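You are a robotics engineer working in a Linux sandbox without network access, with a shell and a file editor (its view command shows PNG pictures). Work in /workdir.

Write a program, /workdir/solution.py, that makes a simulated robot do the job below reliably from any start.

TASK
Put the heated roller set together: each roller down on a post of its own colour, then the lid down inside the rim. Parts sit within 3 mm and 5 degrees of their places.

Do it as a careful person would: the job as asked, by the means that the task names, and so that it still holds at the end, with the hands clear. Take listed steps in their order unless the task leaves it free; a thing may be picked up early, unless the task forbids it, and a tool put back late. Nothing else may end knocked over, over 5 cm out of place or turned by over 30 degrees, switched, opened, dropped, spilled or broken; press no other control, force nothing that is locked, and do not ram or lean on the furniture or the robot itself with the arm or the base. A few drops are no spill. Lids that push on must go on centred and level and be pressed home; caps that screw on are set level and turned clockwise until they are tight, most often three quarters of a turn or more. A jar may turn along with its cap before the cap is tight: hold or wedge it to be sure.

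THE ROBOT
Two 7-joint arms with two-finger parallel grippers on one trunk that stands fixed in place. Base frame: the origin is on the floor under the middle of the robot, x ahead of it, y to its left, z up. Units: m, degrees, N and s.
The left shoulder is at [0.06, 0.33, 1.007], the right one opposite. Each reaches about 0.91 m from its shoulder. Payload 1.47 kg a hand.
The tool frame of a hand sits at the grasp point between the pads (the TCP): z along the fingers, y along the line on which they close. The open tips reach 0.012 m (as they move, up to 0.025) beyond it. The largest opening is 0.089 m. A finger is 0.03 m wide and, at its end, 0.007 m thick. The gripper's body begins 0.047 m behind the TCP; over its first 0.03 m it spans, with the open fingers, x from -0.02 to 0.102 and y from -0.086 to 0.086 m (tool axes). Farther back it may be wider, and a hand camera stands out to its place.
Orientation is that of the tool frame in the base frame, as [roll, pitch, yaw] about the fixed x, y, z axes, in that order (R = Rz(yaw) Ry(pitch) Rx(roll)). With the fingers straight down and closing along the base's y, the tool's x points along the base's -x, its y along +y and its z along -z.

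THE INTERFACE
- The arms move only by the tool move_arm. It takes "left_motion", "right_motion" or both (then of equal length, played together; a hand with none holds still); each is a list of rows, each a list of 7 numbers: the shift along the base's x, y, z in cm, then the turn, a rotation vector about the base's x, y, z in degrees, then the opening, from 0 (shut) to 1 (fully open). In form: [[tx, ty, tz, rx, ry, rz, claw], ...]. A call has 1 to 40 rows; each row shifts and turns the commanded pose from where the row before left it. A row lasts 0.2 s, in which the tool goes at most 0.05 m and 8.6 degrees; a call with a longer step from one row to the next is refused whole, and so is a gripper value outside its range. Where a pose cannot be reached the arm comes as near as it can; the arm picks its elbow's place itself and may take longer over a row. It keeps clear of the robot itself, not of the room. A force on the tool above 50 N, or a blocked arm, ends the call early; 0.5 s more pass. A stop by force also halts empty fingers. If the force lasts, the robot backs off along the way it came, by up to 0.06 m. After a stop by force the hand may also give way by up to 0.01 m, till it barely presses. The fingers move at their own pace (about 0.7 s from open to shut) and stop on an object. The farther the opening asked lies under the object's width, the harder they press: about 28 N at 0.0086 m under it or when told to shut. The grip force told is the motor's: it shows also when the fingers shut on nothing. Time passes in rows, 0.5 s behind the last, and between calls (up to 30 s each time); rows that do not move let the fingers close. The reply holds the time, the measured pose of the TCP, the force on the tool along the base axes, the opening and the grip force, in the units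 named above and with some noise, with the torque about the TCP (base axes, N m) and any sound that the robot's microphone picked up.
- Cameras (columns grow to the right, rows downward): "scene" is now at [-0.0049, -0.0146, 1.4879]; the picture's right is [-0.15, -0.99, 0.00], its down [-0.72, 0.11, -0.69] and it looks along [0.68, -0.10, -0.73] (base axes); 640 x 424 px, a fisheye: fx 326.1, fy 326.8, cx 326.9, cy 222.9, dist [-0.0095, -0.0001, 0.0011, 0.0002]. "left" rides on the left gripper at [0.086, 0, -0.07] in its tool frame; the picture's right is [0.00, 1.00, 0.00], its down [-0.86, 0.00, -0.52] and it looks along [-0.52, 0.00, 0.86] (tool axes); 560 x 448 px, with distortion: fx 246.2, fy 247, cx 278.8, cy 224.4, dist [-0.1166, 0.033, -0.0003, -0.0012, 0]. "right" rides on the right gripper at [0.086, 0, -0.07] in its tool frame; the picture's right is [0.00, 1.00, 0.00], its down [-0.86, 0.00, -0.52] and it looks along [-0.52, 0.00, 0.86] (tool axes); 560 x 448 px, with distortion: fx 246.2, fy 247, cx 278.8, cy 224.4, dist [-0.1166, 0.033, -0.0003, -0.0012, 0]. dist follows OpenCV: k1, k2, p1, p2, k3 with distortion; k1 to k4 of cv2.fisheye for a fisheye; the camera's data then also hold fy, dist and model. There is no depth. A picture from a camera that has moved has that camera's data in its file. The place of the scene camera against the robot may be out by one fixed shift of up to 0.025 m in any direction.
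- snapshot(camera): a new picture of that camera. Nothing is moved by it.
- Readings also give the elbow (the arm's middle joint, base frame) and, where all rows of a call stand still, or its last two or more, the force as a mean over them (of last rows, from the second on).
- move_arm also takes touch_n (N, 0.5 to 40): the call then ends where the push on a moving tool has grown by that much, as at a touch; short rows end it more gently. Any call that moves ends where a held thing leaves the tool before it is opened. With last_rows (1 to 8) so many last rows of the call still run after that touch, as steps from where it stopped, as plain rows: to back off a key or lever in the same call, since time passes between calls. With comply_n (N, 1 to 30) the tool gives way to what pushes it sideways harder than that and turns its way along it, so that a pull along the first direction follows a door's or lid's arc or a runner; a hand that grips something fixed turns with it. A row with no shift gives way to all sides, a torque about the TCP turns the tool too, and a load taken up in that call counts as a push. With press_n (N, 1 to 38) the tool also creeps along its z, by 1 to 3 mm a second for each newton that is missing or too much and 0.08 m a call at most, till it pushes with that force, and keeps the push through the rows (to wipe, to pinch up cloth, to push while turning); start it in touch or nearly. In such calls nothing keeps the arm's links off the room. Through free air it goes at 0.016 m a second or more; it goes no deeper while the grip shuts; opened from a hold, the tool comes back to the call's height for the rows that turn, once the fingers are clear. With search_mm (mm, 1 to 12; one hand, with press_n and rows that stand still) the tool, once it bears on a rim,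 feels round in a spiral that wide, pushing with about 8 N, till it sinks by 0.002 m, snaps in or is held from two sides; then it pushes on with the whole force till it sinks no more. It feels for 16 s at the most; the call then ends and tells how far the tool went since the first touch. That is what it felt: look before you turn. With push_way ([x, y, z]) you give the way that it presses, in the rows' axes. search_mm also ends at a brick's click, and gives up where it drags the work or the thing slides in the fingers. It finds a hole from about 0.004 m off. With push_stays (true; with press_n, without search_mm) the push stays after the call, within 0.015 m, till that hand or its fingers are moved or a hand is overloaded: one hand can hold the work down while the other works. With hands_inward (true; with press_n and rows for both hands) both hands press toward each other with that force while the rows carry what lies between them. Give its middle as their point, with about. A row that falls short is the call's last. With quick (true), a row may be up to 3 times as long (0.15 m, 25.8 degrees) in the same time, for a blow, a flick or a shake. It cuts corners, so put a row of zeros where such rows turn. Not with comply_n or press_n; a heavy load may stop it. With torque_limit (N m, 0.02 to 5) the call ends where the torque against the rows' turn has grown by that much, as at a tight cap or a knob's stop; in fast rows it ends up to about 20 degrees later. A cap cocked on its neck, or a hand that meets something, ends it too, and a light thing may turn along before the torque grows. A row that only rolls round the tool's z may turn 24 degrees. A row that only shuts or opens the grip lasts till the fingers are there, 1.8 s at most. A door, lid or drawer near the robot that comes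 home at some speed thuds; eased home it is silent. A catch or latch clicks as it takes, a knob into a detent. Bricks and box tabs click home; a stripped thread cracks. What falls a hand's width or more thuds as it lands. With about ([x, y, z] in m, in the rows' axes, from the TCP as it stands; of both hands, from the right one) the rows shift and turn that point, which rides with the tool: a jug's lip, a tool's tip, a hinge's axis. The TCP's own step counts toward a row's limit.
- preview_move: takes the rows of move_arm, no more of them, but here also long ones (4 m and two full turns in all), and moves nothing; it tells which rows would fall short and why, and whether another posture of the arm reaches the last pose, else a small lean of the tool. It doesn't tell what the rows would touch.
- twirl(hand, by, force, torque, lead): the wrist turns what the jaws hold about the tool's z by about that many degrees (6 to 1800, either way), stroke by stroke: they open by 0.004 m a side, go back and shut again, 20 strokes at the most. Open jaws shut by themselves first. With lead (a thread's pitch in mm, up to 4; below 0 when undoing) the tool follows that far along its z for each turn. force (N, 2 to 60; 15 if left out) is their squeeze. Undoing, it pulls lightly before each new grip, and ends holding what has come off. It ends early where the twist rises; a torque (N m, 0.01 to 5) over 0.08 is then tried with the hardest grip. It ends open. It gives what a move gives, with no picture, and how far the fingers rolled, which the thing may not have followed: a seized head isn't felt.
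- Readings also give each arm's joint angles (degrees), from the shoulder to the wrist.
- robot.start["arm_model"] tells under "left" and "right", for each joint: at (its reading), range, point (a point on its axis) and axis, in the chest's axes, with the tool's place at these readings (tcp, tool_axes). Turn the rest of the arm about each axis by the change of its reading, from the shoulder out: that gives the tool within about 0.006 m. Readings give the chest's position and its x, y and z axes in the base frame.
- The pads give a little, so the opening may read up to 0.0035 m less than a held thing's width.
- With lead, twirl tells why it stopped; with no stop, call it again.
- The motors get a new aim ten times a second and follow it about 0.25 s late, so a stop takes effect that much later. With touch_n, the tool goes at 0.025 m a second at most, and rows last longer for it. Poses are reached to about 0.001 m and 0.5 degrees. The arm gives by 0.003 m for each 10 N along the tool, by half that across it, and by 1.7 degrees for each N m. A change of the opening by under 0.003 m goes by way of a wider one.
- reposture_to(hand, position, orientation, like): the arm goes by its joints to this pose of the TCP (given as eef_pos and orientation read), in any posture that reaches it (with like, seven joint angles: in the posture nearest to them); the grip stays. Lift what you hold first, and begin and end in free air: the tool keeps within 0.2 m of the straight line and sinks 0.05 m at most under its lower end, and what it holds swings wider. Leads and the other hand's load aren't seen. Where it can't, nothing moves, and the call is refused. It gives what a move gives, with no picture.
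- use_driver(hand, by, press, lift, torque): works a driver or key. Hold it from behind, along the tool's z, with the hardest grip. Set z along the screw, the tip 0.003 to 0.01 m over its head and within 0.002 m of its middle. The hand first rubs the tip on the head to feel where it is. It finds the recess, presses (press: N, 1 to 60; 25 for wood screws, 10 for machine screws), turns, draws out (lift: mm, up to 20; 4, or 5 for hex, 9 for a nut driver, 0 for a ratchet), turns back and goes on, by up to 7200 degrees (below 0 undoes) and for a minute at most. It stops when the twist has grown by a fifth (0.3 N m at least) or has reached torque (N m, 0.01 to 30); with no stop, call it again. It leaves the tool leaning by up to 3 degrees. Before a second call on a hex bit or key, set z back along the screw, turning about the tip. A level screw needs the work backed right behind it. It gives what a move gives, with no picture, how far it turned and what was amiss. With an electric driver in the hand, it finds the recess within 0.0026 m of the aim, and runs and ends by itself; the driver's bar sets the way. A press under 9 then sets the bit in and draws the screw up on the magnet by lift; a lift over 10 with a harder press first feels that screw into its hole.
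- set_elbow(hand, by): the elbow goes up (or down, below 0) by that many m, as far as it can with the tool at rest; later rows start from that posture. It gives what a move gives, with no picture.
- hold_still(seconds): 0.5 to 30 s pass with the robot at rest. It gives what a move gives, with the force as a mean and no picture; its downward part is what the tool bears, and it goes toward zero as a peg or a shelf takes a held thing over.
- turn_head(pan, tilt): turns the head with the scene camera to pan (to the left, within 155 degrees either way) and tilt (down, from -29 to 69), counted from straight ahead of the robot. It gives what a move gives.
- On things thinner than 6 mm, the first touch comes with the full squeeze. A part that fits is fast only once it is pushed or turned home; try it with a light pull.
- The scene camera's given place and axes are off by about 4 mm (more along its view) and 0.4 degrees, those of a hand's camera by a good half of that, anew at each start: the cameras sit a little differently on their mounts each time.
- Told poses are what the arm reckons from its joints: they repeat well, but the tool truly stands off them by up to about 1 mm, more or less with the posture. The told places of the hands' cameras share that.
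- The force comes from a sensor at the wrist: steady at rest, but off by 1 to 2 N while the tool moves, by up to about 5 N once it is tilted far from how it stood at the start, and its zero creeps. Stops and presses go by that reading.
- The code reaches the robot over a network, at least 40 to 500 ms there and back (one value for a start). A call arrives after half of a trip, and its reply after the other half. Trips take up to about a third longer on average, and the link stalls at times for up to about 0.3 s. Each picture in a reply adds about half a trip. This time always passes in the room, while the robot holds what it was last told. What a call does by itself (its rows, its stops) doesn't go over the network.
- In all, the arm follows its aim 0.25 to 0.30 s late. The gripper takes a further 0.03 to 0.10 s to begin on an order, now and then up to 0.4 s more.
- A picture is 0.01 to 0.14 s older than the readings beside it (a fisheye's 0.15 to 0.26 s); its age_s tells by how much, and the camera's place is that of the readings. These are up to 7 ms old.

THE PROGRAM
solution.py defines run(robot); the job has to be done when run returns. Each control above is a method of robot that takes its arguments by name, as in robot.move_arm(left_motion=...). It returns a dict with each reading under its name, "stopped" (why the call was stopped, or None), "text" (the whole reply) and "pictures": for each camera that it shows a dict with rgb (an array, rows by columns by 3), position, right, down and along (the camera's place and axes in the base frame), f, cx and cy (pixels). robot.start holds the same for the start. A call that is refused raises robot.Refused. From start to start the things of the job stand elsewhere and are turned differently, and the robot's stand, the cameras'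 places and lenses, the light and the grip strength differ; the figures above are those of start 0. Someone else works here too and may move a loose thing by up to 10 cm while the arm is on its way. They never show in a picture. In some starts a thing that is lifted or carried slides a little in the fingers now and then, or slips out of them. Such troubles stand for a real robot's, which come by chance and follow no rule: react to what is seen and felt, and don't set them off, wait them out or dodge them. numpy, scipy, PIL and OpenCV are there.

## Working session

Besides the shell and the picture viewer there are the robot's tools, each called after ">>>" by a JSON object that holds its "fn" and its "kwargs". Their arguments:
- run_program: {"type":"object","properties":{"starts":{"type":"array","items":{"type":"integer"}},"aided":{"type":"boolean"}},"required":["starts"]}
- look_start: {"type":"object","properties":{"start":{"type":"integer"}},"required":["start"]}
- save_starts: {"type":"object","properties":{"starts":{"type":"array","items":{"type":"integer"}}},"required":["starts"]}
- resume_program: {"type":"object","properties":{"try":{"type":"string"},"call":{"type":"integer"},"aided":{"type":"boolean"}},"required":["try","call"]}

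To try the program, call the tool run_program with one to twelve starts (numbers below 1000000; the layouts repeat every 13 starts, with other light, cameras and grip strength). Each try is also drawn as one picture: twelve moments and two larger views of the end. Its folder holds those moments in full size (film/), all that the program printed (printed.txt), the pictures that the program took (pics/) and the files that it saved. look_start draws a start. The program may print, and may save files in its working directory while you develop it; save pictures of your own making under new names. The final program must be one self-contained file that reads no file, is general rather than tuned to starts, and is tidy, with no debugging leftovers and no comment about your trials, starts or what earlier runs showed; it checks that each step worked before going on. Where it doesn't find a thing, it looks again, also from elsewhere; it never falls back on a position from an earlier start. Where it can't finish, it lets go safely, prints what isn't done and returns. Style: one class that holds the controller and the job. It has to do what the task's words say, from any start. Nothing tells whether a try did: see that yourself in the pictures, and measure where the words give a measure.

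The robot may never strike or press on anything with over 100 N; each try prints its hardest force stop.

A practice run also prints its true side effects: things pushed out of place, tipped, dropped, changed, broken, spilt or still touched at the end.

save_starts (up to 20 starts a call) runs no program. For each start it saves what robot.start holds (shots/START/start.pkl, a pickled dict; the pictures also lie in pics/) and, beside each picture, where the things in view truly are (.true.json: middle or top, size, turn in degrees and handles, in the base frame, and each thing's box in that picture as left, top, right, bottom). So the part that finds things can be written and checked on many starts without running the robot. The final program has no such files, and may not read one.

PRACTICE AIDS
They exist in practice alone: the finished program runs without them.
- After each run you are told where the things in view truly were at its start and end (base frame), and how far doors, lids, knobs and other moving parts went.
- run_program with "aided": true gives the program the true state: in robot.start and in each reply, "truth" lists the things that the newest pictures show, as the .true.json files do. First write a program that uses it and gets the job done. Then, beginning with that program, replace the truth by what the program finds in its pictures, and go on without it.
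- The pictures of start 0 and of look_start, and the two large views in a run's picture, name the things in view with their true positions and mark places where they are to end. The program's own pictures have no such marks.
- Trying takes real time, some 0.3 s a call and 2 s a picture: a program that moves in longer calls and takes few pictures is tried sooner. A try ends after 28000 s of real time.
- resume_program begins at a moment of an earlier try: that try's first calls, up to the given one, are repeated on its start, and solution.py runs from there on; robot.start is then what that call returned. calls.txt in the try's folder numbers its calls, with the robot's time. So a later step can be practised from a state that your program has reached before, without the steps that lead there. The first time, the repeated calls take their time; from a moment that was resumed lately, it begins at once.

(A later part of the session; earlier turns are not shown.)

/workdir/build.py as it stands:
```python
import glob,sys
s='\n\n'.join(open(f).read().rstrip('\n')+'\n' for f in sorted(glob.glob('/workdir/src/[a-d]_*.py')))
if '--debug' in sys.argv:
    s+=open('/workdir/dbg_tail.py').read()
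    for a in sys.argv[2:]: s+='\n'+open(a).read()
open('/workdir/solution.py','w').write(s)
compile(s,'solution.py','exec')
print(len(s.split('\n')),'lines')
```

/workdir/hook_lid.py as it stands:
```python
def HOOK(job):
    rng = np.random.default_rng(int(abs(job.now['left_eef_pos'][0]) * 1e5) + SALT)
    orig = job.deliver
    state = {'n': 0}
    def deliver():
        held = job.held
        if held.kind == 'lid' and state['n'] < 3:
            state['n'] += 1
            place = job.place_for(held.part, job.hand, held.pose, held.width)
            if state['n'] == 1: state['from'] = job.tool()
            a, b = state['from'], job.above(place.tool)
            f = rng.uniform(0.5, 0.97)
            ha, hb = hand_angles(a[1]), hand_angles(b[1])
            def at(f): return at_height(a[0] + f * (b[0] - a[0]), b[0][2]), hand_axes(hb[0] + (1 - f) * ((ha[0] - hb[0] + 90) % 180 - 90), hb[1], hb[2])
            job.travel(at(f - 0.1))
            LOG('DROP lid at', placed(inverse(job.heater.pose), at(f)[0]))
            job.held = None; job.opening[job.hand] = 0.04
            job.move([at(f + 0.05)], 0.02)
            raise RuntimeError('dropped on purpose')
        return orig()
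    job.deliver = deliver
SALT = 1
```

```bash
cd /workdir; sed -n 401,800p src/d_job.py
```

```text
        return self.prisms(but) + self.heater_prisms(self.seated - {but.post})

    # ------------------------------------------------------------ planning

    def nearer_hand(self, point):
        return min(SIDE, key=lambda hand: apart(point, self.shoulder[hand]))

    def spare_reach(self, hand, origins, axes):
        """How much farther the arm could stretch at these tool poses."""
        back = self.shoulder[hand] - origins + WRIST_BACK * axes[..., 2]
        along = (back * axes[..., 2]).sum(-1)
        across = np.sqrt(np.maximum((back * back).sum(-1) - along ** 2, 0))
        return ARM_LENGTH - np.hypot(along, across - WRIST_ASIDE)

    def cheapest(self, hand, origins, axes, costs, opening, obstacles):
        """Index and cost of the best tool pose, weighing reach, the wrist's angles and room for the hand."""
        above = origins * [1, 1, 0] + np.maximum(origins[:, 2:] + 0.07, self.table + 0.175) * UP
        spare = np.minimum(self.spare_reach(hand, origins, axes), self.spare_reach(hand, above, axes))
        heading, tilt, roll = hand_angles(axes).T
        twist = np.abs(wrap(heading - self.azimuth(hand, origins)))
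        costs = costs + 60 * np.maximum(0.03 - spare, 0) + (twist / 60) ** 2 + ((tilt - 25) / 40) ** 2
        costs = np.where((spare > 0.002) & (twist < 130) & workable(axes), costs + (roll / 15) ** 2, np.inf)
        order, points, best = np.argsort(costs), hand_points(opening), (0, np.inf)
        for batch in np.split(order, range(16, len(order), 16))[:40]:
            if costs[batch[0]] >= best[1]:
                break
            cloud = origins[batch, None] + points @ axes[batch].transpose(0, 2, 1)
            room = clearance(cloud, obstacles)
            total = np.where((room < 0.001) | (cloud[..., 2].min(1) < self.table), np.inf,
                             costs[batch] + 300 * np.maximum(0.012 - room, 0))
            best = min(best, (batch[total.argmin()], total.min()), key=lambda pair: pair[1])
        return best

    def roller_grasps(self, roller, hand, obstacles):
        """For each angle between fingers and roller the best grasp: cost, tool pose, opening and width."""
        floor = max(body_of(roller)[:, 2].min(), self.table) + 0.002
        for origins, axes, costs, width in holds_of(roller, floor):
            best = np.inf,
            for extra, penalty in ((0.024, 0), (0.012, 1.5), (0.005, 4)):
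                if penalty < best[0]:
                    i, cost = self.cheapest(hand, origins, axes, costs + penalty, width + extra, obstacles)
                    best = min(best, (cost, (origins[i], axes[i]), width + extra, width), key=lambda g: g[0])
            if best[0] < np.inf:
                yield best

    def lid_grasps(self, lid, hand, obstacles):
        """The grasps of the lid, in the same form."""
        for hold, width, penalty in lid_holds(lean(lid.pose[1][:, 2])):
            tool = compose(lid.pose, hold)
            _, cost = self.cheapest(hand, tool[0][None], tool[1][None], penalty, width + 0.028, obstacles)
            if cost < np.inf:
                yield cost, tool, width + 0.028, width

    def free_spots(self, part, radius):
        """Spots on the table with this much room for a part, and what each costs."""
        room = clearance(self.spots[:, None], self.obstacles(part))
        spots, room = self.spots[room > radius], room[room > radius]
        far = apart(spots, self.shoulder[self.nearer_hand(self.heater.pose[0])])
        used = sum(apart(spots, spot) < 0.05 for spot in self.used_spots + [part.pose[0]])
        return spots, (6 + 5 * part.moves + 60 * np.maximum(radius + 0.04 - room, 0) + 2 * apart(spots, part.pose[0])
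                       + np.clip(40 * (far - 0.70), 0, 4) + 2 * used + 500 * radius * outlying(spots))

    def roller_places(self, roller, hand, held, width, posts):
        """The best place for a roller held like this: a post, else upright or lying on the table."""
        axis, obstacles = held[1][:, 2], self.obstacles(roller)
        spots, costs = self.free_spots(roller, 0.04)
        upright = np.degrees(np.arctan2(axis[0], -axis[2]))
        if abs(axis[1]) > 0.7:
            choices = [(None, np.array([0, 1.0, 0]) * -np.sign(axis[1]), 20, spots, costs + 12)]
        else:
            steep = np.array([((upright - 25) / 15) ** 2 + 9 * (upright > 38)])
            choices = [(i, UP, upright, self.on_post(i).pose[0][None], steep)
                       for i in self.free_posts(roller.kind) if posts and 10 < upright < 52
                       and clearance(body_of(self.on_post(i)), self.prisms(roller)) > 0]
            choices += [(None, UP, upright, spots, costs)]
            choices += [(None, np.array([sign, 0, 0]), wrap(upright - 90 * sign), spots, costs + 12)
                        for sign in (1, -1) if not stands(roller)]
        best = SimpleNamespace(cost=np.inf)
        for post, way, tilt, feet, costs in choices:
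            level = turn_between(hand_axes(0, tilt) @ axis, way) @ hand_axes(0, tilt)
            if not (workable(level) and len(feet) and costs.min() < best.cost):
                continue
            axes = np.tile(HEADINGS @ level, (len(feet), 1, 1))
            feet, costs = np.repeat(feet, len(HEADINGS), axis=0), np.repeat(costs, len(HEADINGS))
            origins = feet - axes @ held[0]
            if way is not UP:
                costs = costs + self.standing_up_costs(roller, hand, feet, axes @ axis)
                origins += RADIUS[roller.kind] * UP - ROLLER_HEIGHT / 2 * axes @ axis
                origins[:, 2] = np.maximum(origins[:, 2], self.table + 0.001 + tip_depth(width, level))
            opening = width + (0.02 if post is None else 0.006)
            i, cost = self.cheapest(hand, origins, axes, costs, opening, obstacles)
            if cost < best.cost:
                best = SimpleNamespace(cost=cost, tool=(origins[i], axes[i]), post=post, opening=opening,
                                       in_heater=post is not None)
        return best

    def standing_up_costs(self, part, hand, points, tops):
        """A part is laid with its top towards the arm and room there for the hand that will stand it up."""
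        staying = [other for other in self.loose() if other is not part and (other is self.lid or not stands(other))]
        lane = points[:, None] + tops[:, None] * np.arange(-0.03, 0.16, 0.06)[:, None]
        room = clearance(lane, [prism_of(other) for other in [self.heater, *staying]])
        return (wrap(bearing(-tops) - self.azimuth(hand, points)) / 35) ** 2 + 150 * np.maximum(0.085 - room, 0)

    def lid_places(self, lid, hand, held, width):
        """The best place for the lid held like this: in the rim, else upright or on its side on the table."""
        tools = [compose(compose(self.heater.pose, (DECK * UP, yawed(turn))), inverse(held)) for turn in (0, 180)]
        i, cost = self.cheapest(hand, *map(np.array, zip(*tools)), 0, width, [])
        best = SimpleNamespace(cost=cost, tool=tools[i], post=None, opening=width + 0.02, in_heater=True)
        spots, spot_costs = self.free_spots(lid, 0.15)
        for roll in (0, 90, -90) if cost == np.inf and len(spots) else ():
            pose = resting(make_part('lid', (-LID_HEIGHT / 2 * rolled(roll)[:, 2], rolled(roll))), 0)
            offset, level = compose(pose, inverse(held))
            turns, feet = np.tile(HEADINGS, (len(spots), 1, 1)), np.repeat(spots, len(HEADINGS), axis=0)
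            origins, axes, costs = feet + turns @ offset, turns @ level, np.repeat(spot_costs, len(HEADINGS))
            if roll:
                tops = turns @ pose[1][:, 2]
                costs = costs + 12 + self.standing_up_costs(lid, hand, feet + 0.06 * tops, tops)
            i, cost = self.cheapest(hand, origins, axes, costs, best.opening, self.obstacles(lid))
            if cost < best.cost:
                best.cost, best.tool, best.in_heater = cost, (origins[i], axes[i]), False
        return best

    def place_for(self, part, hand, held, width, posts=True):
        if part.kind == 'lid':
            return self.lid_places(part, hand, held, width)
        return self.roller_places(part, hand, held, width, posts and part.post is None)

    def viewpoint(self):
        """A tool pose near by, and clear of the table's edges, where a held roller shows against the bare table."""
        origin, axes = tool = self.above(self.tool())
        eye, middle = placed(tool, [CAMERA_AT, middle_of(self.held)])
        behind = eye + (middle - eye) * (eye[2] - self.table) / (eye[2] - middle[2])
        origins = np.vstack([origin, self.spots + (origin[2] - self.table) * UP])
        room = clearance((origins + behind - origin)[:, None], self.obstacles(self.held.part))
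        costs = (apart(origins, origin) + 0.5 * apart(origins, self.heater.pose[0]) + 3 * outlying(origins)
                 + 3 * np.maximum(0.045 - room, 0) + 30 * np.maximum(0.015 - self.spare_reach(self.hand, origins, axes), 0))
        return origins[costs.argmin()], axes

    def plan(self, parts):
        """The cheapest way of taking one of these parts a step on that the arm confirms, or None."""
        plans = []
        for part in parts:
            for hand in SIDE:
                grasps = self.lid_grasps if part.kind == 'lid' else self.roller_grasps
                plans += [SimpleNamespace(cost=cost + 0.5 * (hand != self.hand) + 3 * self.attempts(hand, tool),
                                          part=part, hand=hand, tool=tool, opening=opening, width=width, place=None)
                          for cost, tool, opening, width in grasps(part, hand, self.obstacles(part))]
        refused = 0
        while plans and refused < 12:
            plan = plans.pop(np.argmin([plan.cost for plan in plans]))
            if plan.place is None:
                plan.place = self.place_for(plan.part, plan.hand, compose(inverse(plan.tool), plan.part.pose),
                                            plan.width)
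                plan.cost += plan.place.cost
                plans += [plan] * bool(plan.cost < np.inf)
            elif self.in_reach(plan):
                return plan
            else:
                refused += 1
        return None

    def attempts(self, hand, tool):
        """How often a grasp like this one has been tried."""
        return sum(other == hand and np.linalg.norm(origin - tool[0]) < 0.015 and np.trace(axes.T @ tool[1]) > 2.96
                   for other, (origin, axes) in self.tried)

    def in_reach(self, plan):
        self.use(plan.hand)
        over = [(at_height(tool[0], max(tool[0][2] + 0.07, self.table + 0.175)), tool[1])
                for tool in (plan.tool, plan.place.tool)]
        rows = self.rows(plan.hand, [over[0], plan.tool, *over, plan.place.tool], 0.1, 20)
        return 'every row is in reach' in self.robot.preview_move(**{plan.hand + '_motion': rows[:40]})['text']

    def awkward(self, roller):
        """Whether a roller has fallen onto the heater, or will be hard to get at once the posts are filled."""
        if self.beside_heater(middle_of(roller)) < 0.01:
            return True
        full = self.heater_prisms(range(len(POSTS)))
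        return not any(cost < 4 for hand in SIDE for cost, *_ in self.roller_grasps(roller, hand, full))

    def choices(self):
        """Groups of parts to go on with, in the order in which they are tried.

        First come the awkward rollers and what blocks them, then the standing ones in the order of
        the leaflet, then those that have fallen over, for which there is more room by then.
        """
        if len(self.seated) == len(POSTS):
            yield [self.lid] if self.lid else []
            return
        wanted = [roller for roller in self.rollers if self.free_posts(roller.kind)]
        awkward = [roller for roller in wanted if self.awkward(roller)]
        yield awkward
        others = [roller for roller in wanted if all(roller is not other for other in awkward)]
        others += [self.on_post(i) for i in self.seated if self.lifted_out < 5]
        for gap, roller in sorted(((min(apart(middle_of(one), middle_of(roller)) for one in awkward), roller)
                                   for roller in others if awkward), key=lambda pair: pair[0]):
            if gap < 0.10:
                yield [roller]
        for kind in RADIUS:
            yield [roller for roller in others if roller.kind == kind and roller.post is None and stands(roller)]
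        yield [roller for roller in others if not stands(roller)]

    # ------------------------------------------------------------ the steps

    def find_again(self, part, view):
        """Corrects a part's pose from a close picture; tells whether it is still about there."""
        if part.post is not None:
            self.track_heater(view)
            part.pose = self.on_post(part.post).pose
        elif part.kind != 'lid' and self.stands_on_table(part):
            count = len(self.rollers)
            self.note_rollers([view])
            require(len(self.rollers) >= count, 'a roller is not where it was')
            return any(other is part for other in self.rollers)
        else:
            flat = body_of(part)[:, 2].min() < self.table + 0.003 and abs(lean(part.pose[1][:, 2]) % 90 - 45) > 43
            view = view if part.kind == 'lid' else self.unhidden(view, middle_of(part), part)
            fit = find_part([view], part.kind, part.pose, np.eye(3), FLAT if flat else np.array(ANYHOW) / 2)
            require(sound(fit, 15, 0.5), f'the {NAME[part.kind]} is not where it was')
            part.pose = fit.pose
        return True

    def pick(self, plan):
        """Looks at the part from close by and grips it. False if that needs a new plan."""
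        part, before = plan.part, plan.part.pose
        self.opening[self.hand] = min(plan.opening, OPENING)
        hover = max(plan.tool[0][2] + 0.05, self.safe_height(plan.tool[1]) - 0.03)
        self.travel((at_height(plan.tool[0], hover), plan.tool[1]))
        if not self.find_again(part, self.look()):
            return False
        turn = part.pose[1] @ before[1].T if part.kind == 'lid' else turn_between(before[1][:, 2], part.pose[1][:, 2])
        tool = part.pose[0] + turn @ (plan.tool[0] - before[0]), turn @ plan.tool[1]
        if apart(tool[0], plan.tool[0]) > 0.006 \
                or clearance(placed(tool, hand_points(plan.opening)), self.obstacles(part)) < -0.0015:
            return False
        self.tried.append((self.hand, tool))
        require(self.feel([(at_height(tool[0], hover - 0.005), tool[1]), tool]) < 0.004,
                'the fingers met something on their way down')
        self.grip(0)
        if abs(self.width() - plan.width) > 0.005:
            self.grip(plan.opening)
            raise RuntimeError(f'the fingers did not close on the {NAME[part.kind]}')
        self.held = SimpleNamespace(kind=part.kind, pose=compose(inverse(self.tool()), part.pose), part=part,
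                                    width=self.width(), cap=None, taken_at=self.tool())
        self.forget(part)
        return True

    def deliver(self):
        """Carries the held part to its place, measures both again there, and sets it down."""
        held, known, misses = self.held, False, 0
        for _ in range(8):
            if not known:
                self.travel(self.above(self.tool()) if held.kind == 'lid' else self.viewpoint())
                known = self.measure_load(self.look(), True)
            require(known or held.kind != 'lid', 'the lid cannot be made out in the hand')
            place = self.place_for(held.part, self.hand, held.pose, held.width,
                                   known and held.cap is not None and misses < 2)
            require(place.cost < np.inf, f'there is no place in reach for the {NAME[held.kind]}')
            self.travel(self.above(place.tool))
            if not place.in_heater:
                return self.set_on_table(place)
            goal = compose(inverse(self.heater.pose), compose(place.tool, held.pose))
            for gap in (0.014, -0.003) if held.kind == 'lid' else (-0.003,):
                view = self.look()
                known = self.measure_load(view, False)
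                self.track_heater(view)
                tool = compose(compose(self.heater.pose, goal), inverse(held.pose))
                if not known or apart(tool[0], self.tool()[0]) > 0.006:
                    break
                short = self.feel([(at_height(tool[0], self.tool()[0][2] - 0.003), tool[1]), raised(tool, gap)])
                if short + min(gap, 0) > (0.0025 if held.kind == 'lid' else 0.02):
                    known, misses = False, misses + 1
                    break
            else:
                return self.let_go_in_heater(place)
        raise RuntimeError(f'the {NAME[held.kind]} would not go in')

    def let_go(self, *openings):
        """Opens the fingers in these stages, so that the part comes to rest between them, and rises."""
        self.held = None
        for opening in openings:
            self.grip(opening)
        self.rise()

    def set_on_table(self, place):
        """Sets the held part on a free spot, from where it can be gripped better."""
        held, tool = self.held, place.tool
        pose, view = compose(tool, held.pose), self.look()
        self.note_rollers([without(view, [placed(view.tool, body_of(held))])])
        self.measure_load(view, True)
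        axes = turn_between(tool[1] @ held.pose[1][:, 2], pose[1][:, 2]) @ tool[1]
        depth = max(-(body_of(held) @ axes[2]).min(), tip_depth(held.width, axes))
        tool = at_height(tool[0], self.table + depth), axes
        require(clearance(placed(pose, MODEL[held.kind].corners), self.obstacles(held.part)) > 0.005, 'the spot is taken')
        self.move([(at_height(tool[0], self.tool()[0][2]), tool[1])])
        require(self.feel([raised(tool, -0.006)]) < 0.018, f'the {NAME[held.kind]} met something on its way down')
        part = make_part(held.kind, (compose(self.tool(), held.pose)[0], pose[1]))
        part.pose, part.moves = resting(part, self.table), held.part.moves + 1
        if part.kind == 'lid':
            self.lid = part
        else:
            self.rollers.append(part)
        self.used_spots.append(part.pose[0])
        self.up_to_date = stands(part)
        self.let_go(held.width + 0.006, place.opening)

    def let_go_in_heater(self, place):
        """Lets go of a part that has gone down, and sees whether it sits as it should."""
        kind, pose = self.held.kind, compose(self.tool(), self.held.pose)
        if kind == 'lid':
            self.lid = make_part(kind, pose)
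        self.let_go(place.opening)
        self.grip(OPENING)
        view = self.look()
        if kind != 'lid':
            self.note_rollers([view])
            require(place.post in self.seated, f'the {NAME[kind]} is not seen on its post')
            return
        self.track_heater(view)
        fit = find_part([view], 'lid', pose, pose[1], (0.004, 0.004, 0.005, 3, 2, 1.5))
        require(sound(fit, 25), 'the lid is not seen on the heater')
        self.lid.pose = fit.pose
        offset = placed(inverse(self.heater.pose), fit.pose[0]) - DECK * UP
        self.lid_on = abs(offset[2]) < 0.0022 and np.linalg.norm(offset[:2]) < 0.003

    def put_back(self):
        """Sets whatever is held down where it was picked up."""
        if self.held:
            self.travel(self.above(self.held.taken_at))
            self.feel([raised(self.held.taken_at, -0.004)])
            self.let_go(self.held.width + 0.012)

    def set_down_here(self):
        """Lowers whatever is held till it rests on something, and lets it go."""
        if self.held:
            origin, axes = self.tool()
            self.feel([(at_height(origin, self.table), axes)])
            self.let_go(self.held.width + 0.012)

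    def get_clear(self):
        """Empties the working hand and brings it home, as far as that can be done."""
        for step in (self.put_back, self.set_down_here, lambda: self.rise(0.06), self.take_posture):
            try:
                step()
            except (RuntimeError, self.robot.Refused) as trouble:
                print('While getting clear:', trouble)

    def count_seated(self):
        """Makes sure, before the lid goes on, that every post has its roller."""
        self.use(self.nearer_hand(self.heater.pose[0]))
        views = self.look_round(self.heater.pose[0])
        self.track_heater(views[-1])
        self.seated = set()
        self.note_rollers(views)
        require(len(self.seated) == len(POSTS), 'not every roller is seen on its post')

    def advance(self):
        """Takes one part a step on. False if there is none to take."""
        if len(self.seated) == len(POSTS) and self.lid and self.beside_heater(self.lid.pose[0]) > 0.06 \
                and stands(self.lid):
            self.count_seated()
        for parts in self.choices():
            if plan := self.plan(parts):
                if self.pick(plan):
                    self.deliver()
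                return True
        return False

    def run(self):
        for self.hand in ('right', 'left'):
            self.get_clear()
        setbacks = 0
        for _ in range(80):
            try:
                if not self.up_to_date:
                    self.survey()
                    self.up_to_date = True
                if self.heater and self.advance():
                    setbacks = 0
                else:
                    self.up_to_date, setbacks = False, setbacks + 4
            except (RuntimeError, self.robot.Refused) as trouble:
                print('Looking again, because', trouble)
                self.up_to_date, setbacks = False, setbacks + 1
                self.get_clear()
            if self.lid_on or setbacks >= 12:
                break
        self.get_clear()
        for kind in RADIUS:
            if self.free_posts(kind):
                print(f'Not done: {len(self.free_posts(kind))} of the {kind} rollers not on a post.')
        print('The set is put together.' if self.lid_on else 'Not done: the lid is not down inside the rim.')


def run(robot):
    Job(robot).run()
```

```bash
cd /workdir; cp -r src src_v4a; python build.py --debug hook_lid.py; cat dbg_tail.py; cat lg.py
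```

```text
1621 lines


# ======================= dev only
import pickle, time, traceback, os
np.set_printoptions(precision=4, suppress=True, linewidth=200)
_LOG = open('log.txt', 'w')
def LOG(*a):
    print(*a, file=_LOG); _LOG.flush()
def _fp(pose):
    return f"{np.round(pose[0],4)} ax{np.round(pose[1][:,2],3)} yaw{bearing(pose[1][:,0]):.1f}"
def _ft(pose):
    return f"{np.round(pose[0],4)} {np.round(hand_angles(pose[1]),1)}"
class Spy:
    def __init__(s, robot):
        s._r, s.start, s.Refused, s.n, s.pics, s.rec = robot, robot.start, robot.Refused, 0, 0, []
        s.save('start', {}, robot.start)
    def save(s, name, kw, out):
        with open('rec.pkl', 'ab') as f:
            pickle.dump((name, kw, {k: v for k, v in out.items()} if isinstance(out, dict) else out), f)
    def __getattr__(s, name):
        fn = getattr(s._r, name)
        def call(**kw):
            s.n += 1
            try:
                out = fn(**kw)
            except s.Refused as e:
                LOG(f'  #{s.n} {name} REFUSED {e}'); s.save(name, kw, 'REFUSED ' + str(e)); raise
            s.save(name, kw, out)
            if name == 'snapshot':
                s.pics += 1
                LOG(f"  #{s.n} snap {s.pics} {kw['camera']}")
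            elif name == 'preview_move':
                LOG(f"  #{s.n} preview {out['text'][:200]!r}")
            else:
                h = kw.get('hand') or ('left' if 'left_motion' in kw else 'right' if 'right_motion' in kw else JOB.hand)
                rows = kw.get(h + '_motion', [])
                t = (np.array(out[h + '_eef_pos']), Rotation.from_euler('xyz', out[h + '_orientation'], degrees=True).as_matrix())
                LOG(f"  #{s.n} t={out['time']:.1f} {name} {h} rows={len(rows)} {'touch' if 'touch_n' in kw else ''} -> {_ft(t)} w={out[h+'_width']:.4f} F={out[h+'_force']} J={[round(x) for x in out[h+'_joint angles']]} {out['stopped'] or ''}",
                    ' '.join(l for l in out['text'].split('\n') if 'sound' in l.lower() or 'heard' in l.lower()))
            return out
        return call
def _wrap(name, fmt=None):
    f = getattr(Job, name)
    def g(self, *a, **k):
        t0 = time.process_time()
        try:
            r = f(self, *a, **k)
        except Exception as e:
            LOG(f'{name} RAISED {e!r}'); raise
        LOG(f'{name} [{time.process_time()-t0:.1f}s]', fmt(self, r, *a) if fmt else r)
        return r
    setattr(Job, name, g)
def _stock(self, r, *a):
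    return (f"{r} table={self.table} seated={sorted(self.seated)} heater={self.heater and _fp(self.heater.pose)} lid={self.lid and _fp(self.lid.pose)}\n"
            + '\n'.join(f'      {p.kind} {_fp(p.pose)}' for p in self.rollers))
_wrap('take_stock', _stock)
_wrap('plan', lambda s, r, *a: r and f"{r.part.kind} {_fp(r.part.pose)} {r.hand} cost={r.cost:.1f} grasp={_ft(r.tool)} open={r.opening:.3f} post={r.place.post} place={_ft(r.place.tool)}")
_wrap('pick', lambda s, r, p: f"{r} part={_fp(p.part.pose)}" + (f" held={_fp(s.held.pose)}" if s.held else ''))
_wrap('measure_load', lambda s, r, *a: f"{r} clear={a[1]} held={_fp(s.held.pose)} cap={s.held.cap}")
_wrap('track_heater', lambda s, r, *a: _fp(s.heater.pose))
_wrap('feel', lambda s, r, *a: f"short={r*1000:.1f}mm")
_wrap('let_go_in_heater', lambda s, r, *a: f"seated={sorted(s.seated)} lid_on={s.lid_on} lid={s.lid and _fp(s.lid.pose)}")
_wrap('set_on_table')
_wrap('deliver')
def _wrapf(name):
    f = globals()[name]
    def g(*a, **k):
        r = f(*a, **k)
        LOG(f'    {name} {a[1] if isinstance(a[1], str) else ""} n={len(a[0]) if isinstance(a[0], list) else 1} count={r.count} share={r.share:.2f} {_fp(r.pose)}')
        return r
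    globals()[name] = g
for _n in ('find_heater', 'find_part', 'find_held_roller'):
    _wrapf(_n)
def run(robot):
    global JOB
    JOB = Job(Spy(robot))
    try:
        HOOK(JOB)
        JOB.run()
    except Exception:
        LOG(traceback.format_exc()); print(traceback.format_exc()[-600:])
    LOG('END', JOB.lid_on, sorted(JOB.seated), 'time', JOB.now['time'])
def HOOK(job):
    pass
import sys,re
# compact log: lg.py dir [from to]
L=open(sys.argv[1]+'/log.txt').read().split('\n')
a,b=(int(sys.argv[2]),int(sys.argv[3])) if len(sys.argv)>3 else (0,10**6)
n=0
for l in L:
    m=re.match(r'\s+#(\d+)',l)
    if m: n=int(m.group(1))
    if a<=n<=b:
        l=re.sub(r' J=\[.*?\]','',l) if '-j' not in sys.argv else l
        l=re.sub(r'\s+',' ',l).replace('move_arm ','').replace('[ ','[').replace(' ]',']').replace('the force on the tool changed by as much as was asked','TOUCH')
        print(l[:210])
```

>>> {"fn": "run_program", "kwargs": {"starts": [3,5], "aided": true}}

```text
start 3: the program ran to its end; ended at 1689 s after 742 calls; force stops 0; side effects: none; picture: runs/017_start3/film.png
truly, at the start (base frame, m): roller heater middle [0.715, -0.361, 0.785], turned 163.0 degrees; large roller middle [0.563, 0.072, 0.771], turned 155.0 degrees; large roller middle [0.791, -0.042, 0.771], turned 74.0 degrees; medium roller middle [0.527, -0.309, 0.771], turned 150.0 degrees; medium roller middle [0.675, -0.213, 0.771], turned 10.0 degrees; medium roller middle [0.635, -0.02, 0.771], turned -3.0 degrees; medium roller middle [0.538, -0.073, 0.771], turned 175.0 degrees; small roller middle [0.675, 0.068, 0.771], turned 90.0 degrees; small roller middle [0.558, -0.178, 0.771], turned -101.0 degrees; heater lid middle [0.663, -0.628, 0.789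], turned 41.0 degrees
truly, at the end (base frame, m): roller heater middle [0.715, -0.361, 0.785], turned 163.0 degrees; large roller middle [0.787, -0.415, 0.813], turned 110.0 degrees; large roller middle [0.803, -0.361, 0.813], turned 104.0 degrees; medium roller middle [0.679, -0.381, 0.813], turned 135.0 degrees; medium roller middle [0.75, -0.345, 0.813], turned -12.0 degrees; medium roller middle [0.697, -0.328, 0.813], turned -33.0 degrees; medium roller middle [0.733, -0.399, 0.813], turned 140.0 degrees; small roller middle [0.626, -0.365, 0.813], turned 59.0 degrees; small roller middle [0.643, -0.311, 0.813], turned -114.0 degrees; heater lid middle [0.62, -0.033, 0.788], turned 73.0 degrees
Looking again, because dropped on purpose
Looking again, because dropped on purpose
While getting clear: the arm fell short
Looking again, because dropped on purpose
Looking again, because there is no place in reach for the lid
While getting clear: the arm fell short
Looking again, because the lid cannot be made out in the hand
While getting clear: the arm fell short
Looking again, because the lid cannot be made out in the hand
While getting clear: the arm fell short
Looking again, because the lid cannot be made out in the hand
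While getting clear: the arm fell short
Looking again, because the lid cannot be made out in the hand
While getting clear: the arm fell short
Looking again, because the lid cannot be made out in the hand
While getting clear: the arm fell short
Looking again, because the lid cannot be made out in the hand
While getting clear: the arm fell short
While getting clear: the arm fell short
Looking again, because the lid cannot be made out in the hand
While getting clear: the arm fell short
While getting clear: the arm fell short
Looking again, because there is no place in reach for the lid
While getting clear: the arm fell short
While getting clear: the arm fell short
Looking again, because the lid cannot be made out in the hand
While getting clear: the arm fell short
While getting clear: the arm fell short
Looking again, because the lid cannot be made out in the hand
While getting clear: the arm fell short
While getting clear: the arm fell short
Looking again, because the lid cannot be made out in the hand
While getting clear: the arm fell short
While getting clear: the arm fell short
Not done: the lid is not down inside the rim.

start 5: the program ran to its end; ended at 935 s after 377 calls; force stops 0; side effects: none; picture: runs/017_start5/film.png
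truly, at the start (base frame, m): roller heater middle [0.678, -0.205, 0.785], turned -4.0 degrees; large roller middle [0.785, -0.037, 0.771], turned -132.0 degrees; large roller middle [0.575, 0.066, 0.771], turned 143.0 degrees; medium roller middle [0.544, 0.138, 0.771], turned 170.0 degrees; medium roller middle [0.689, 0.193, 0.771], turned -111.0 degrees; medium roller middle [0.719, -0.051, 0.771], turned 23.0 degrees; medium roller middle [0.582, 0.003, 0.771], turned 20.0 degrees; small roller middle [0.723, 0.131, 0.771], turned -81.0 degrees; small roller middle [0.571, -0.051, 0.771], turned 74.0 degrees; heater lid middle [0.651, -0.45, 0.789], turned -135.0 degrees
truly, at the end (base frame, m): roller heater middle [0.678, -0.205, 0.785], turned -4.0 degrees; large roller middle [0.597, -0.168, 0.813], turned -132.0 degrees; large roller middle [0.593, -0.224, 0.813], turned 170.0 degrees; medium roller middle [0.653, -0.172, 0.813], turned 140.0 degrees; medium roller middle [0.649, -0.228, 0.813], turned -149.0 degrees; medium roller middle [0.709, -0.176, 0.813], turned 31.0 degrees; medium roller middle [0.705, -0.232, 0.813], turned -17.0 degrees; small roller middle [0.764, -0.18, 0.813], turned -100.0 degrees; small roller middle [0.761, -0.237, 0.813], turned 51.0 degrees; heater lid middle [0.576, -0.527, 0.789], turned 130.0 degrees
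Looking again, because the large roller slipped out of the fingers
Looking again, because dropped on purpose
Looking again, because dropped on purpose
While getting clear: the arm fell short
Looking again, because the lid is not where it was
Looking again, because the lid is not where it was
Not done: the lid is not down inside the rim.
```

```bash
cd /workdir; python lg.py runs/017_start3 | grep -n -E "DROP|plan |pick|take_stock|RAISED|set_on|find_part lid|measure_load" | awk -F: '$1>0' | sed -n '/DROP/,$p' | head -90
```

```text
269:DROP lid at [-0.0115 0.107 0.2274]
291: find_part lid n=8 count=55 share=0.38 [0.7298 -0.6838 0.7409] ax[0. -0. 1.] yaw-9.3
292: find_part lid n=8 count=67 share=0.24 [0.7971 -0.3654 0.8079] ax[-0.381 -0.161 0.91] yaw-175.9
300: find_part lid n=11 count=72 share=0.18 [0.7958 -0.3698 0.8104] ax[-0.386 -0.004 0.922] yaw-177.4
301: find_part lid n=11 count=112 share=0.31 [0.7291 -0.688 0.7407] ax[-0. 0. 1.] yaw-9.4
302: find_part lid n=11 count=90 share=0.26 [0.7379 -0.6331 0.7988] ax[-0.161 -0.987 0.] yaw-9.2
303: find_part lid n=11 count=75 share=0.22 [0.7261 -0.7058 0.7982] ax[0.162 0.987 0.] yaw-9.3
304: find_part lid n=11 count=213 share=0.53 [0.7321 -0.6669 0.8342] ax[-0.063 -0.428 -0.902] yaw-9.2
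305: find_part lid n=11 count=334 share=0.85 [0.7267 -0.6958 0.8314] ax[0.077 0.441 -0.894] yaw-9.2
306:take_stock [21.6s] True table=0.7407484883914155 seated=[0, 1, 2, 3, 4, 5, 6, 7] heater=[0.7146 -0.3618 0.7404] ax[-0. 0.001 1.] yaw162.7 lid=[0.7267 -0.6958 0.8314] ax[0.077 0.441 -0.894] yaw-9.2
309:plan [0.6s] lid [0.7267 -0.6958 0.8314] ax[0.077 0.441 -0.894] yaw-9.2 right cost=36.2 grasp=[0.615 -0.6764 0.8281] [80.7 -13.4 -0.3] open=0.030 post=None place=[0.5233 -0.7052 0.7991] [67.5 50. 0.]
312: find_part lid n=1 count=64 share=0.98 [0.727 -0.6955 0.8325] ax[0.07 0.43 -0.9] yaw-9.1
316:pick [0.1s] True part=[0.727 -0.6955 0.8325] ax[0.07 0.43 -0.9] yaw-9.1 held=[-0.0019 0.1135 -0.0022] ax[0.642 -0.001 0.767] yaw90.0
318:DROP lid at [0.0709 0.3745 0.1753]
340: find_part lid n=8 count=53 share=0.35 [0.6254 -0.6228 0.741] ax[-0. 0. 1.] yaw-34.6
341: find_part lid n=8 count=71 share=0.26 [0.7968 -0.3661 0.8069] ax[-0.374 -0.159 0.914] yaw-176.7
349: find_part lid n=11 count=95 share=0.21 [0.789 -0.3458 0.8026] ax[-0.205 -0.469 0.859] yaw172.6
350: find_part lid n=11 count=96 share=0.26 [0.6225 -0.6269 0.7406] ax[-0. -0. 1.] yaw-34.2
351: find_part lid n=11 count=87 share=0.24 [0.6607 -0.5757 0.7988] ax[-0.563 -0.826 -0.] yaw-34.3
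352: find_part lid n=11 count=86 share=0.24 [0.6171 -0.6388 0.7985] ax[0.565 0.825 0.] yaw-34.4
353: find_part lid n=11 count=202 share=0.50 [0.6385 -0.6083 0.8284] ax[-0.276 -0.408 -0.87] yaw-34.3
354: find_part lid n=11 count=335 share=0.84 [0.6189 -0.6347 0.8311] ax[0.257 0.374 -0.891] yaw-34.4
355:take_stock [22.1s] True table=0.7407484883914155 seated=[0, 1, 2, 3, 4, 5, 6, 7] heater=[0.7146 -0.3618 0.7403] ax[-0.001 0.001 1.] yaw162.7 lid=[0.6189 -0.6347 0.8311] ax[0.257 0.374 -0.891] yaw-34.4
358:plan [1.0s] lid [0.6189 -0.6347 0.8311] ax[0.257 0.374 -0.891] yaw-34.4 right cost=34.6 grasp=[0.5261 -0.5695 0.8284] [55.6 -13. -0.] open=0.030 post=None place=[0.5233 -0.7052 0.7991] [67.5 50. 0.]
361: find_part lid n=1 count=65 share=1.00 [0.6197 -0.6342 0.8324] ax[0.247 0.365 -0.898] yaw-34.3
365:pick [0.1s] True part=[0.6197 -0.6342 0.8324] ax[0.247 0.365 -0.898] yaw-34.3 held=[-0.002 0.1125 -0.0026] ax[0.641 -0.001 0.768] yaw89.8
367:DROP lid at [0.0602 0.364 0.1758]
389: find_part lid n=8 count=55 share=0.32 [0.6748 -0.5991 0.7407] ax[-0. 0. 1.] yaw-40.5
390: find_part lid n=8 count=68 share=0.24 [0.7965 -0.3674 0.8072] ax[-0.375 -0.136 0.917] yaw-176.9
398: find_part lid n=11 count=129 share=0.25 [0.79 -0.3703 0.7746] ax[-0.006 0.121 0.993] yaw163.0
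399: find_part lid n=11 count=129 share=0.33 [0.6663 -0.6088 0.7404] ax[-0. -0. 1.] yaw-40.7
400: find_part lid n=11 count=83 share=0.23 [0.683 -0.5893 0.799] ax[-0.651 -0.759 -0.] yaw-40.6
401: find_part lid n=11 count=94 share=0.26 [0.6381 -0.6522 0.7988] ax[0.651 0.759 0.] yaw-40.6
402: find_part lid n=11 count=229 share=0.54 [0.6796 -0.5946 0.8345] ax[-0.262 -0.299 -0.918] yaw-40.7
403: find_part lid n=11 count=362 share=0.82 [0.661 -0.6154 0.8314] ax[0.293 0.345 -0.892] yaw-40.7
404:take_stock [16.5s] True table=0.7407484883914155 seated=[0, 1, 2, 3, 4, 5, 6, 7] heater=[0.7145 -0.3619 0.7401] ax[-0. 0.001 1.] yaw162.7 lid=[0.661 -0.6154 0.8314] ax[0.293 0.345 -0.892] yaw-40.7
407:plan [0.8s] lid [0.661 -0.6154 0.8314] ax[0.293 0.345 -0.892] yaw-40.7 right cost=34.2 grasp=[0.5759 -0.5405 0.829] [49.4 -13.1 0.2] open=0.030 post=None place=[0.5233 -0.7052 0.7991] [67.5 50. 0.]
410: find_part lid n=1 count=64 share=0.98 [0.6616 -0.6149 0.8324] ax[0.285 0.334 -0.898] yaw-40.6
414:pick [0.0s] True part=[0.6616 -0.6149 0.8324] ax[0.285 0.334 -0.898] yaw-40.6 held=[-0.0021 0.1132 -0.0011] ax[0.644 0. 0.765] yaw90.0
417: find_part lid n=1 count=22 share=0.96 [0.6628 -0.6145 0.9489] ax[0.264 0.338 -0.903] yaw-40.4
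418: find_part lid n=1 count=44 share=0.76 [0.6536 -0.623 0.875] ax[0.59 0.704 -0.395] yaw-40.5
419:measure_load [0.2s] True clear=True held=[0.0052 0.1125 0.0739] ax[0.987 -0.003 0.161] yaw89.9 cap=None
422: find_part lid n=1 count=42 share=0.72 [0.6367 -0.7547 0.9163] ax[0.135 0.991 -0.005] yaw-7.8
423: find_part lid n=1 count=44 share=0.98 [0.6362 -0.7574 0.9437] ax[0.134 0.989 0.057] yaw-7.7
424:measure_load [0.2s] True clear=True held=[0.0064 0.1129 0.0464] ax[0.995 -0.002 0.099] yaw90.0 cap=None
431:set_on_table [0.3s] None
451: find_part lid n=8 count=38 share=0.42 [0.6374 -0.7359 0.7409] ax[0. -0. 1.] yaw-2.7
452: find_part lid n=8 count=46 share=0.25 [0.7974 -0.3784 0.7985] ax[-0.395 -0.119 0.911] yaw-175.9
460: find_part lid n=11 count=67 share=0.24 [0.7975 -0.349 0.7886] ax[-0.287 -0.644 0.709] yaw159.8
461: find_part lid n=11 count=81 share=0.26 [0.6364 -0.7402 0.7406] ax[-0. -0. 1.] yaw-2.7
462: find_part lid n=11 count=56 share=0.20 [0.645 -0.6774 0.7982] ax[-0.053 -0.999 0.] yaw-3.1
463: find_part lid n=11 count=27 share=0.10 [0.6381 -0.7568 0.7989] ax[0.107 0.994 0.] yaw-6.1
464: find_part lid n=11 count=192 share=0.57 [0.641 -0.7114 0.8281] ax[-0.027 -0.599 -0.8] yaw-2.7
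465: find_part lid n=11 count=330 share=0.95 [0.6375 -0.7492 0.8318] ax[0.021 0.447 -0.894] yaw-2.7
466:take_stock [17.2s] True table=0.7407484883914155 seated=[0, 1, 2, 3, 4, 5, 6, 7] heater=[0.7146 -0.362 0.7402] ax[-0. 0.001 1.] yaw162.7 lid=[0.6375 -0.7492 0.8318] ax[0.021 0.447 -0.894] yaw-2.7
469:plan [0.6s] lid [0.6375 -0.7492 0.8318] ax[0.021 0.447 -0.894] yaw-2.7 right cost=37.8 grasp=[0.5243 -0.7426 0.8292] [87.3 -8.4 -0.] open=0.030 post=None place=[0.5871 -0.146 0.7991] [135. 55. 0.]
472: find_part lid n=1 count=63 share=1.00 [0.6374 -0.749 0.8326] ax[0.02 0.439 -0.898] yaw-2.7
476:pick [0.0s] True part=[0.6374 -0.749 0.8326] ax[0.02 0.439 -0.898] yaw-2.7 held=[-0.0017 0.1126 -0.0018] ax[0.57 -0.005 0.821] yaw89.9
479: find_part lid n=1 count=43 share=1.00 [0.638 -0.7495 0.9496] ax[0.006 0.438 -0.899] yaw-2.7
480:measure_load [0.0s] True clear=True held=[-0.0014 0.1132 -0.0014] ax[0.572 -0.013 0.82] yaw89.8 cap=None
483: find_part lid n=1 count=35 share=0.97 [0.671 -0.069 0.9158] ax[-0.698 0.717 -0.003] yaw44.2
484:measure_load [0.0s] True clear=True held=[-0.0022 0.1136 -0.0016] ax[0.572 -0.007 0.82] yaw90.1 cap=None
492:set_on_table [0.2s] None
512: find_part lid n=8 count=169 share=0.32 [0.6241 -0.0425 0.7397] ax[0. -0. 1.] yaw71.4
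513: find_part lid n=8 count=252 share=0.48 [0.5844 -0.0848 0.7659] ax[0.408 -0.139 0.902] yaw-108.5
521: find_part lid n=11 count=345 share=0.44 [0.5809 -0.0944 0.7658] ax[0.414 -0.14 0.9] yaw-108.5
522: find_part lid n=11 count=241 share=0.33 [0.6235 -0.044 0.7383] ax[0. -0. 1.] yaw71.5
523: find_part lid n=11 count=77 share=0.12 [0.5587 -0.0239 0.7978] ax[0.967 -0.255 0.] yaw75.2
524: find_part lid n=11 count=80 share=0.12 [0.6337 -0.044 0.798] ax[-0.965 0.261 0.] yaw74.9
525: find_part lid n=11 count=515 share=0.63 [0.5948 -0.0336 0.8277] ax[0.576 -0.193 -0.794] yaw71.5
526: find_part lid n=11 count=737 share=0.91 [0.6303 -0.0464 0.8317] ax[-0.414 0.139 -0.9] yaw71.5
527:take_stock [16.1s] True table=0.7407484883914155 seated=[0, 1, 2, 3, 4, 5, 6, 7] heater=[0.7146 -0.3622 0.7402] ax[-0.001 0.001 1.] yaw162.7 lid=[0.6303 -0.0464 0.8317] ax[-0.414 0.139 -0.9] yaw71.5
530:plan [0.7s] lid [0.6303 -0.0464 0.8317] ax[-0.414 0.139 -0.9] yaw71.5 right cost=36.8 grasp=[0.6649 0.0616 0.8292] [161.5 -19.1 -0.1] open=0.030 post=None place=[0.523 0.0151 0.7991] [-75. 45. 0.]
533: find_part lid n=1 count=58 share=0.94 [0.6309 -0.0459 0.8327] ax[-0.411 0.134 -0.902] yaw71.3
537:pick [0.1s] True part=[0.6309 -0.0459 0.8327] ax[-0.411 0.134 -0.902] yaw71.3 held=[-0.0025 -0.1136 -0.0022] ax[0.708 -0.003 0.706] yaw89.8
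540: find_part lid n=1 count=19 share=1.00 [0.6316 -0.0455 0.9505] ax[-0.405 0.15 -0.902] yaw71.1
541: find_part lid n=1 count=32 share=0.94 [0.6166 -0.0404 0.9575] ax[-0.018 0.025 -1.] yaw71.5
542:measure_load [0.2s] True clear=True held=[0.01 -0.113 -0.014] ax[0.359 0.014 0.933] yaw89.9 cap=None
543:deliver RAISED RuntimeError('there is no place in reach for the lid')
569: find_part lid n=8 count=184 share=0.33 [0.6246 -0.0409 0.7398] ax[0. -0. 1.] yaw71.2
570: find_part lid n=8 count=235 share=0.42 [0.5772 -0.1049 0.7667] ax[0.408 -0.139 0.902] yaw-108.8
578: find_part lid n=11 count=333 share=0.40 [0.5768 -0.1061 0.7663] ax[0.407 -0.144 0.902] yaw-108.8
579: find_part lid n=11 count=278 share=0.36 [0.6235 -0.0432 0.7398] ax[0. -0. 1.] yaw71.3
580: find_part lid n=11 count=110 share=0.16 [0.5568 -0.0211 0.7982] ax[0.958 -0.287 0.] yaw73.3
581: find_part lid n=11 count=119 share=0.17 [0.6305 -0.0439 0.7977] ax[-0.955 0.297 0.] yaw72.7
582: find_part lid n=11 count=572 share=0.67 [0.5956 -0.0323 0.8275] ax[0.569 -0.195 -0.799] yaw71.2
583: find_part lid n=11 count=769 share=0.92 [0.631 -0.0448 0.8321] ax[-0.416 0.143 -0.898] yaw71.3
584:take_stock [24.7s] True table=0.7407484883914155 seated=[0, 1, 2, 3, 4, 5, 6, 7] heater=[0.7146 -0.3619 0.7402] ax[-0.001 0.001 1.] yaw162.7 lid=[0.631 -0.0448 0.8321] ax[-0.416 0.143 -0.898] yaw71.3
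587:plan [1.0s] lid [0.631 -0.0448 0.8321] ax[-0.416 0.143 -0.898] yaw71.3 right cost=39.8 grasp=[0.6661 0.0631 0.8296] [161.2 -18.9 -0.1] open=0.030 post=None place=[0.523 0.0151 0.7991] [-75. 45. 0.]
590: find_part lid n=1 count=54 share=0.87 [0.6315 -0.0447 0.8326] ax[-0.416 0.139 -0.899] yaw71.2
```

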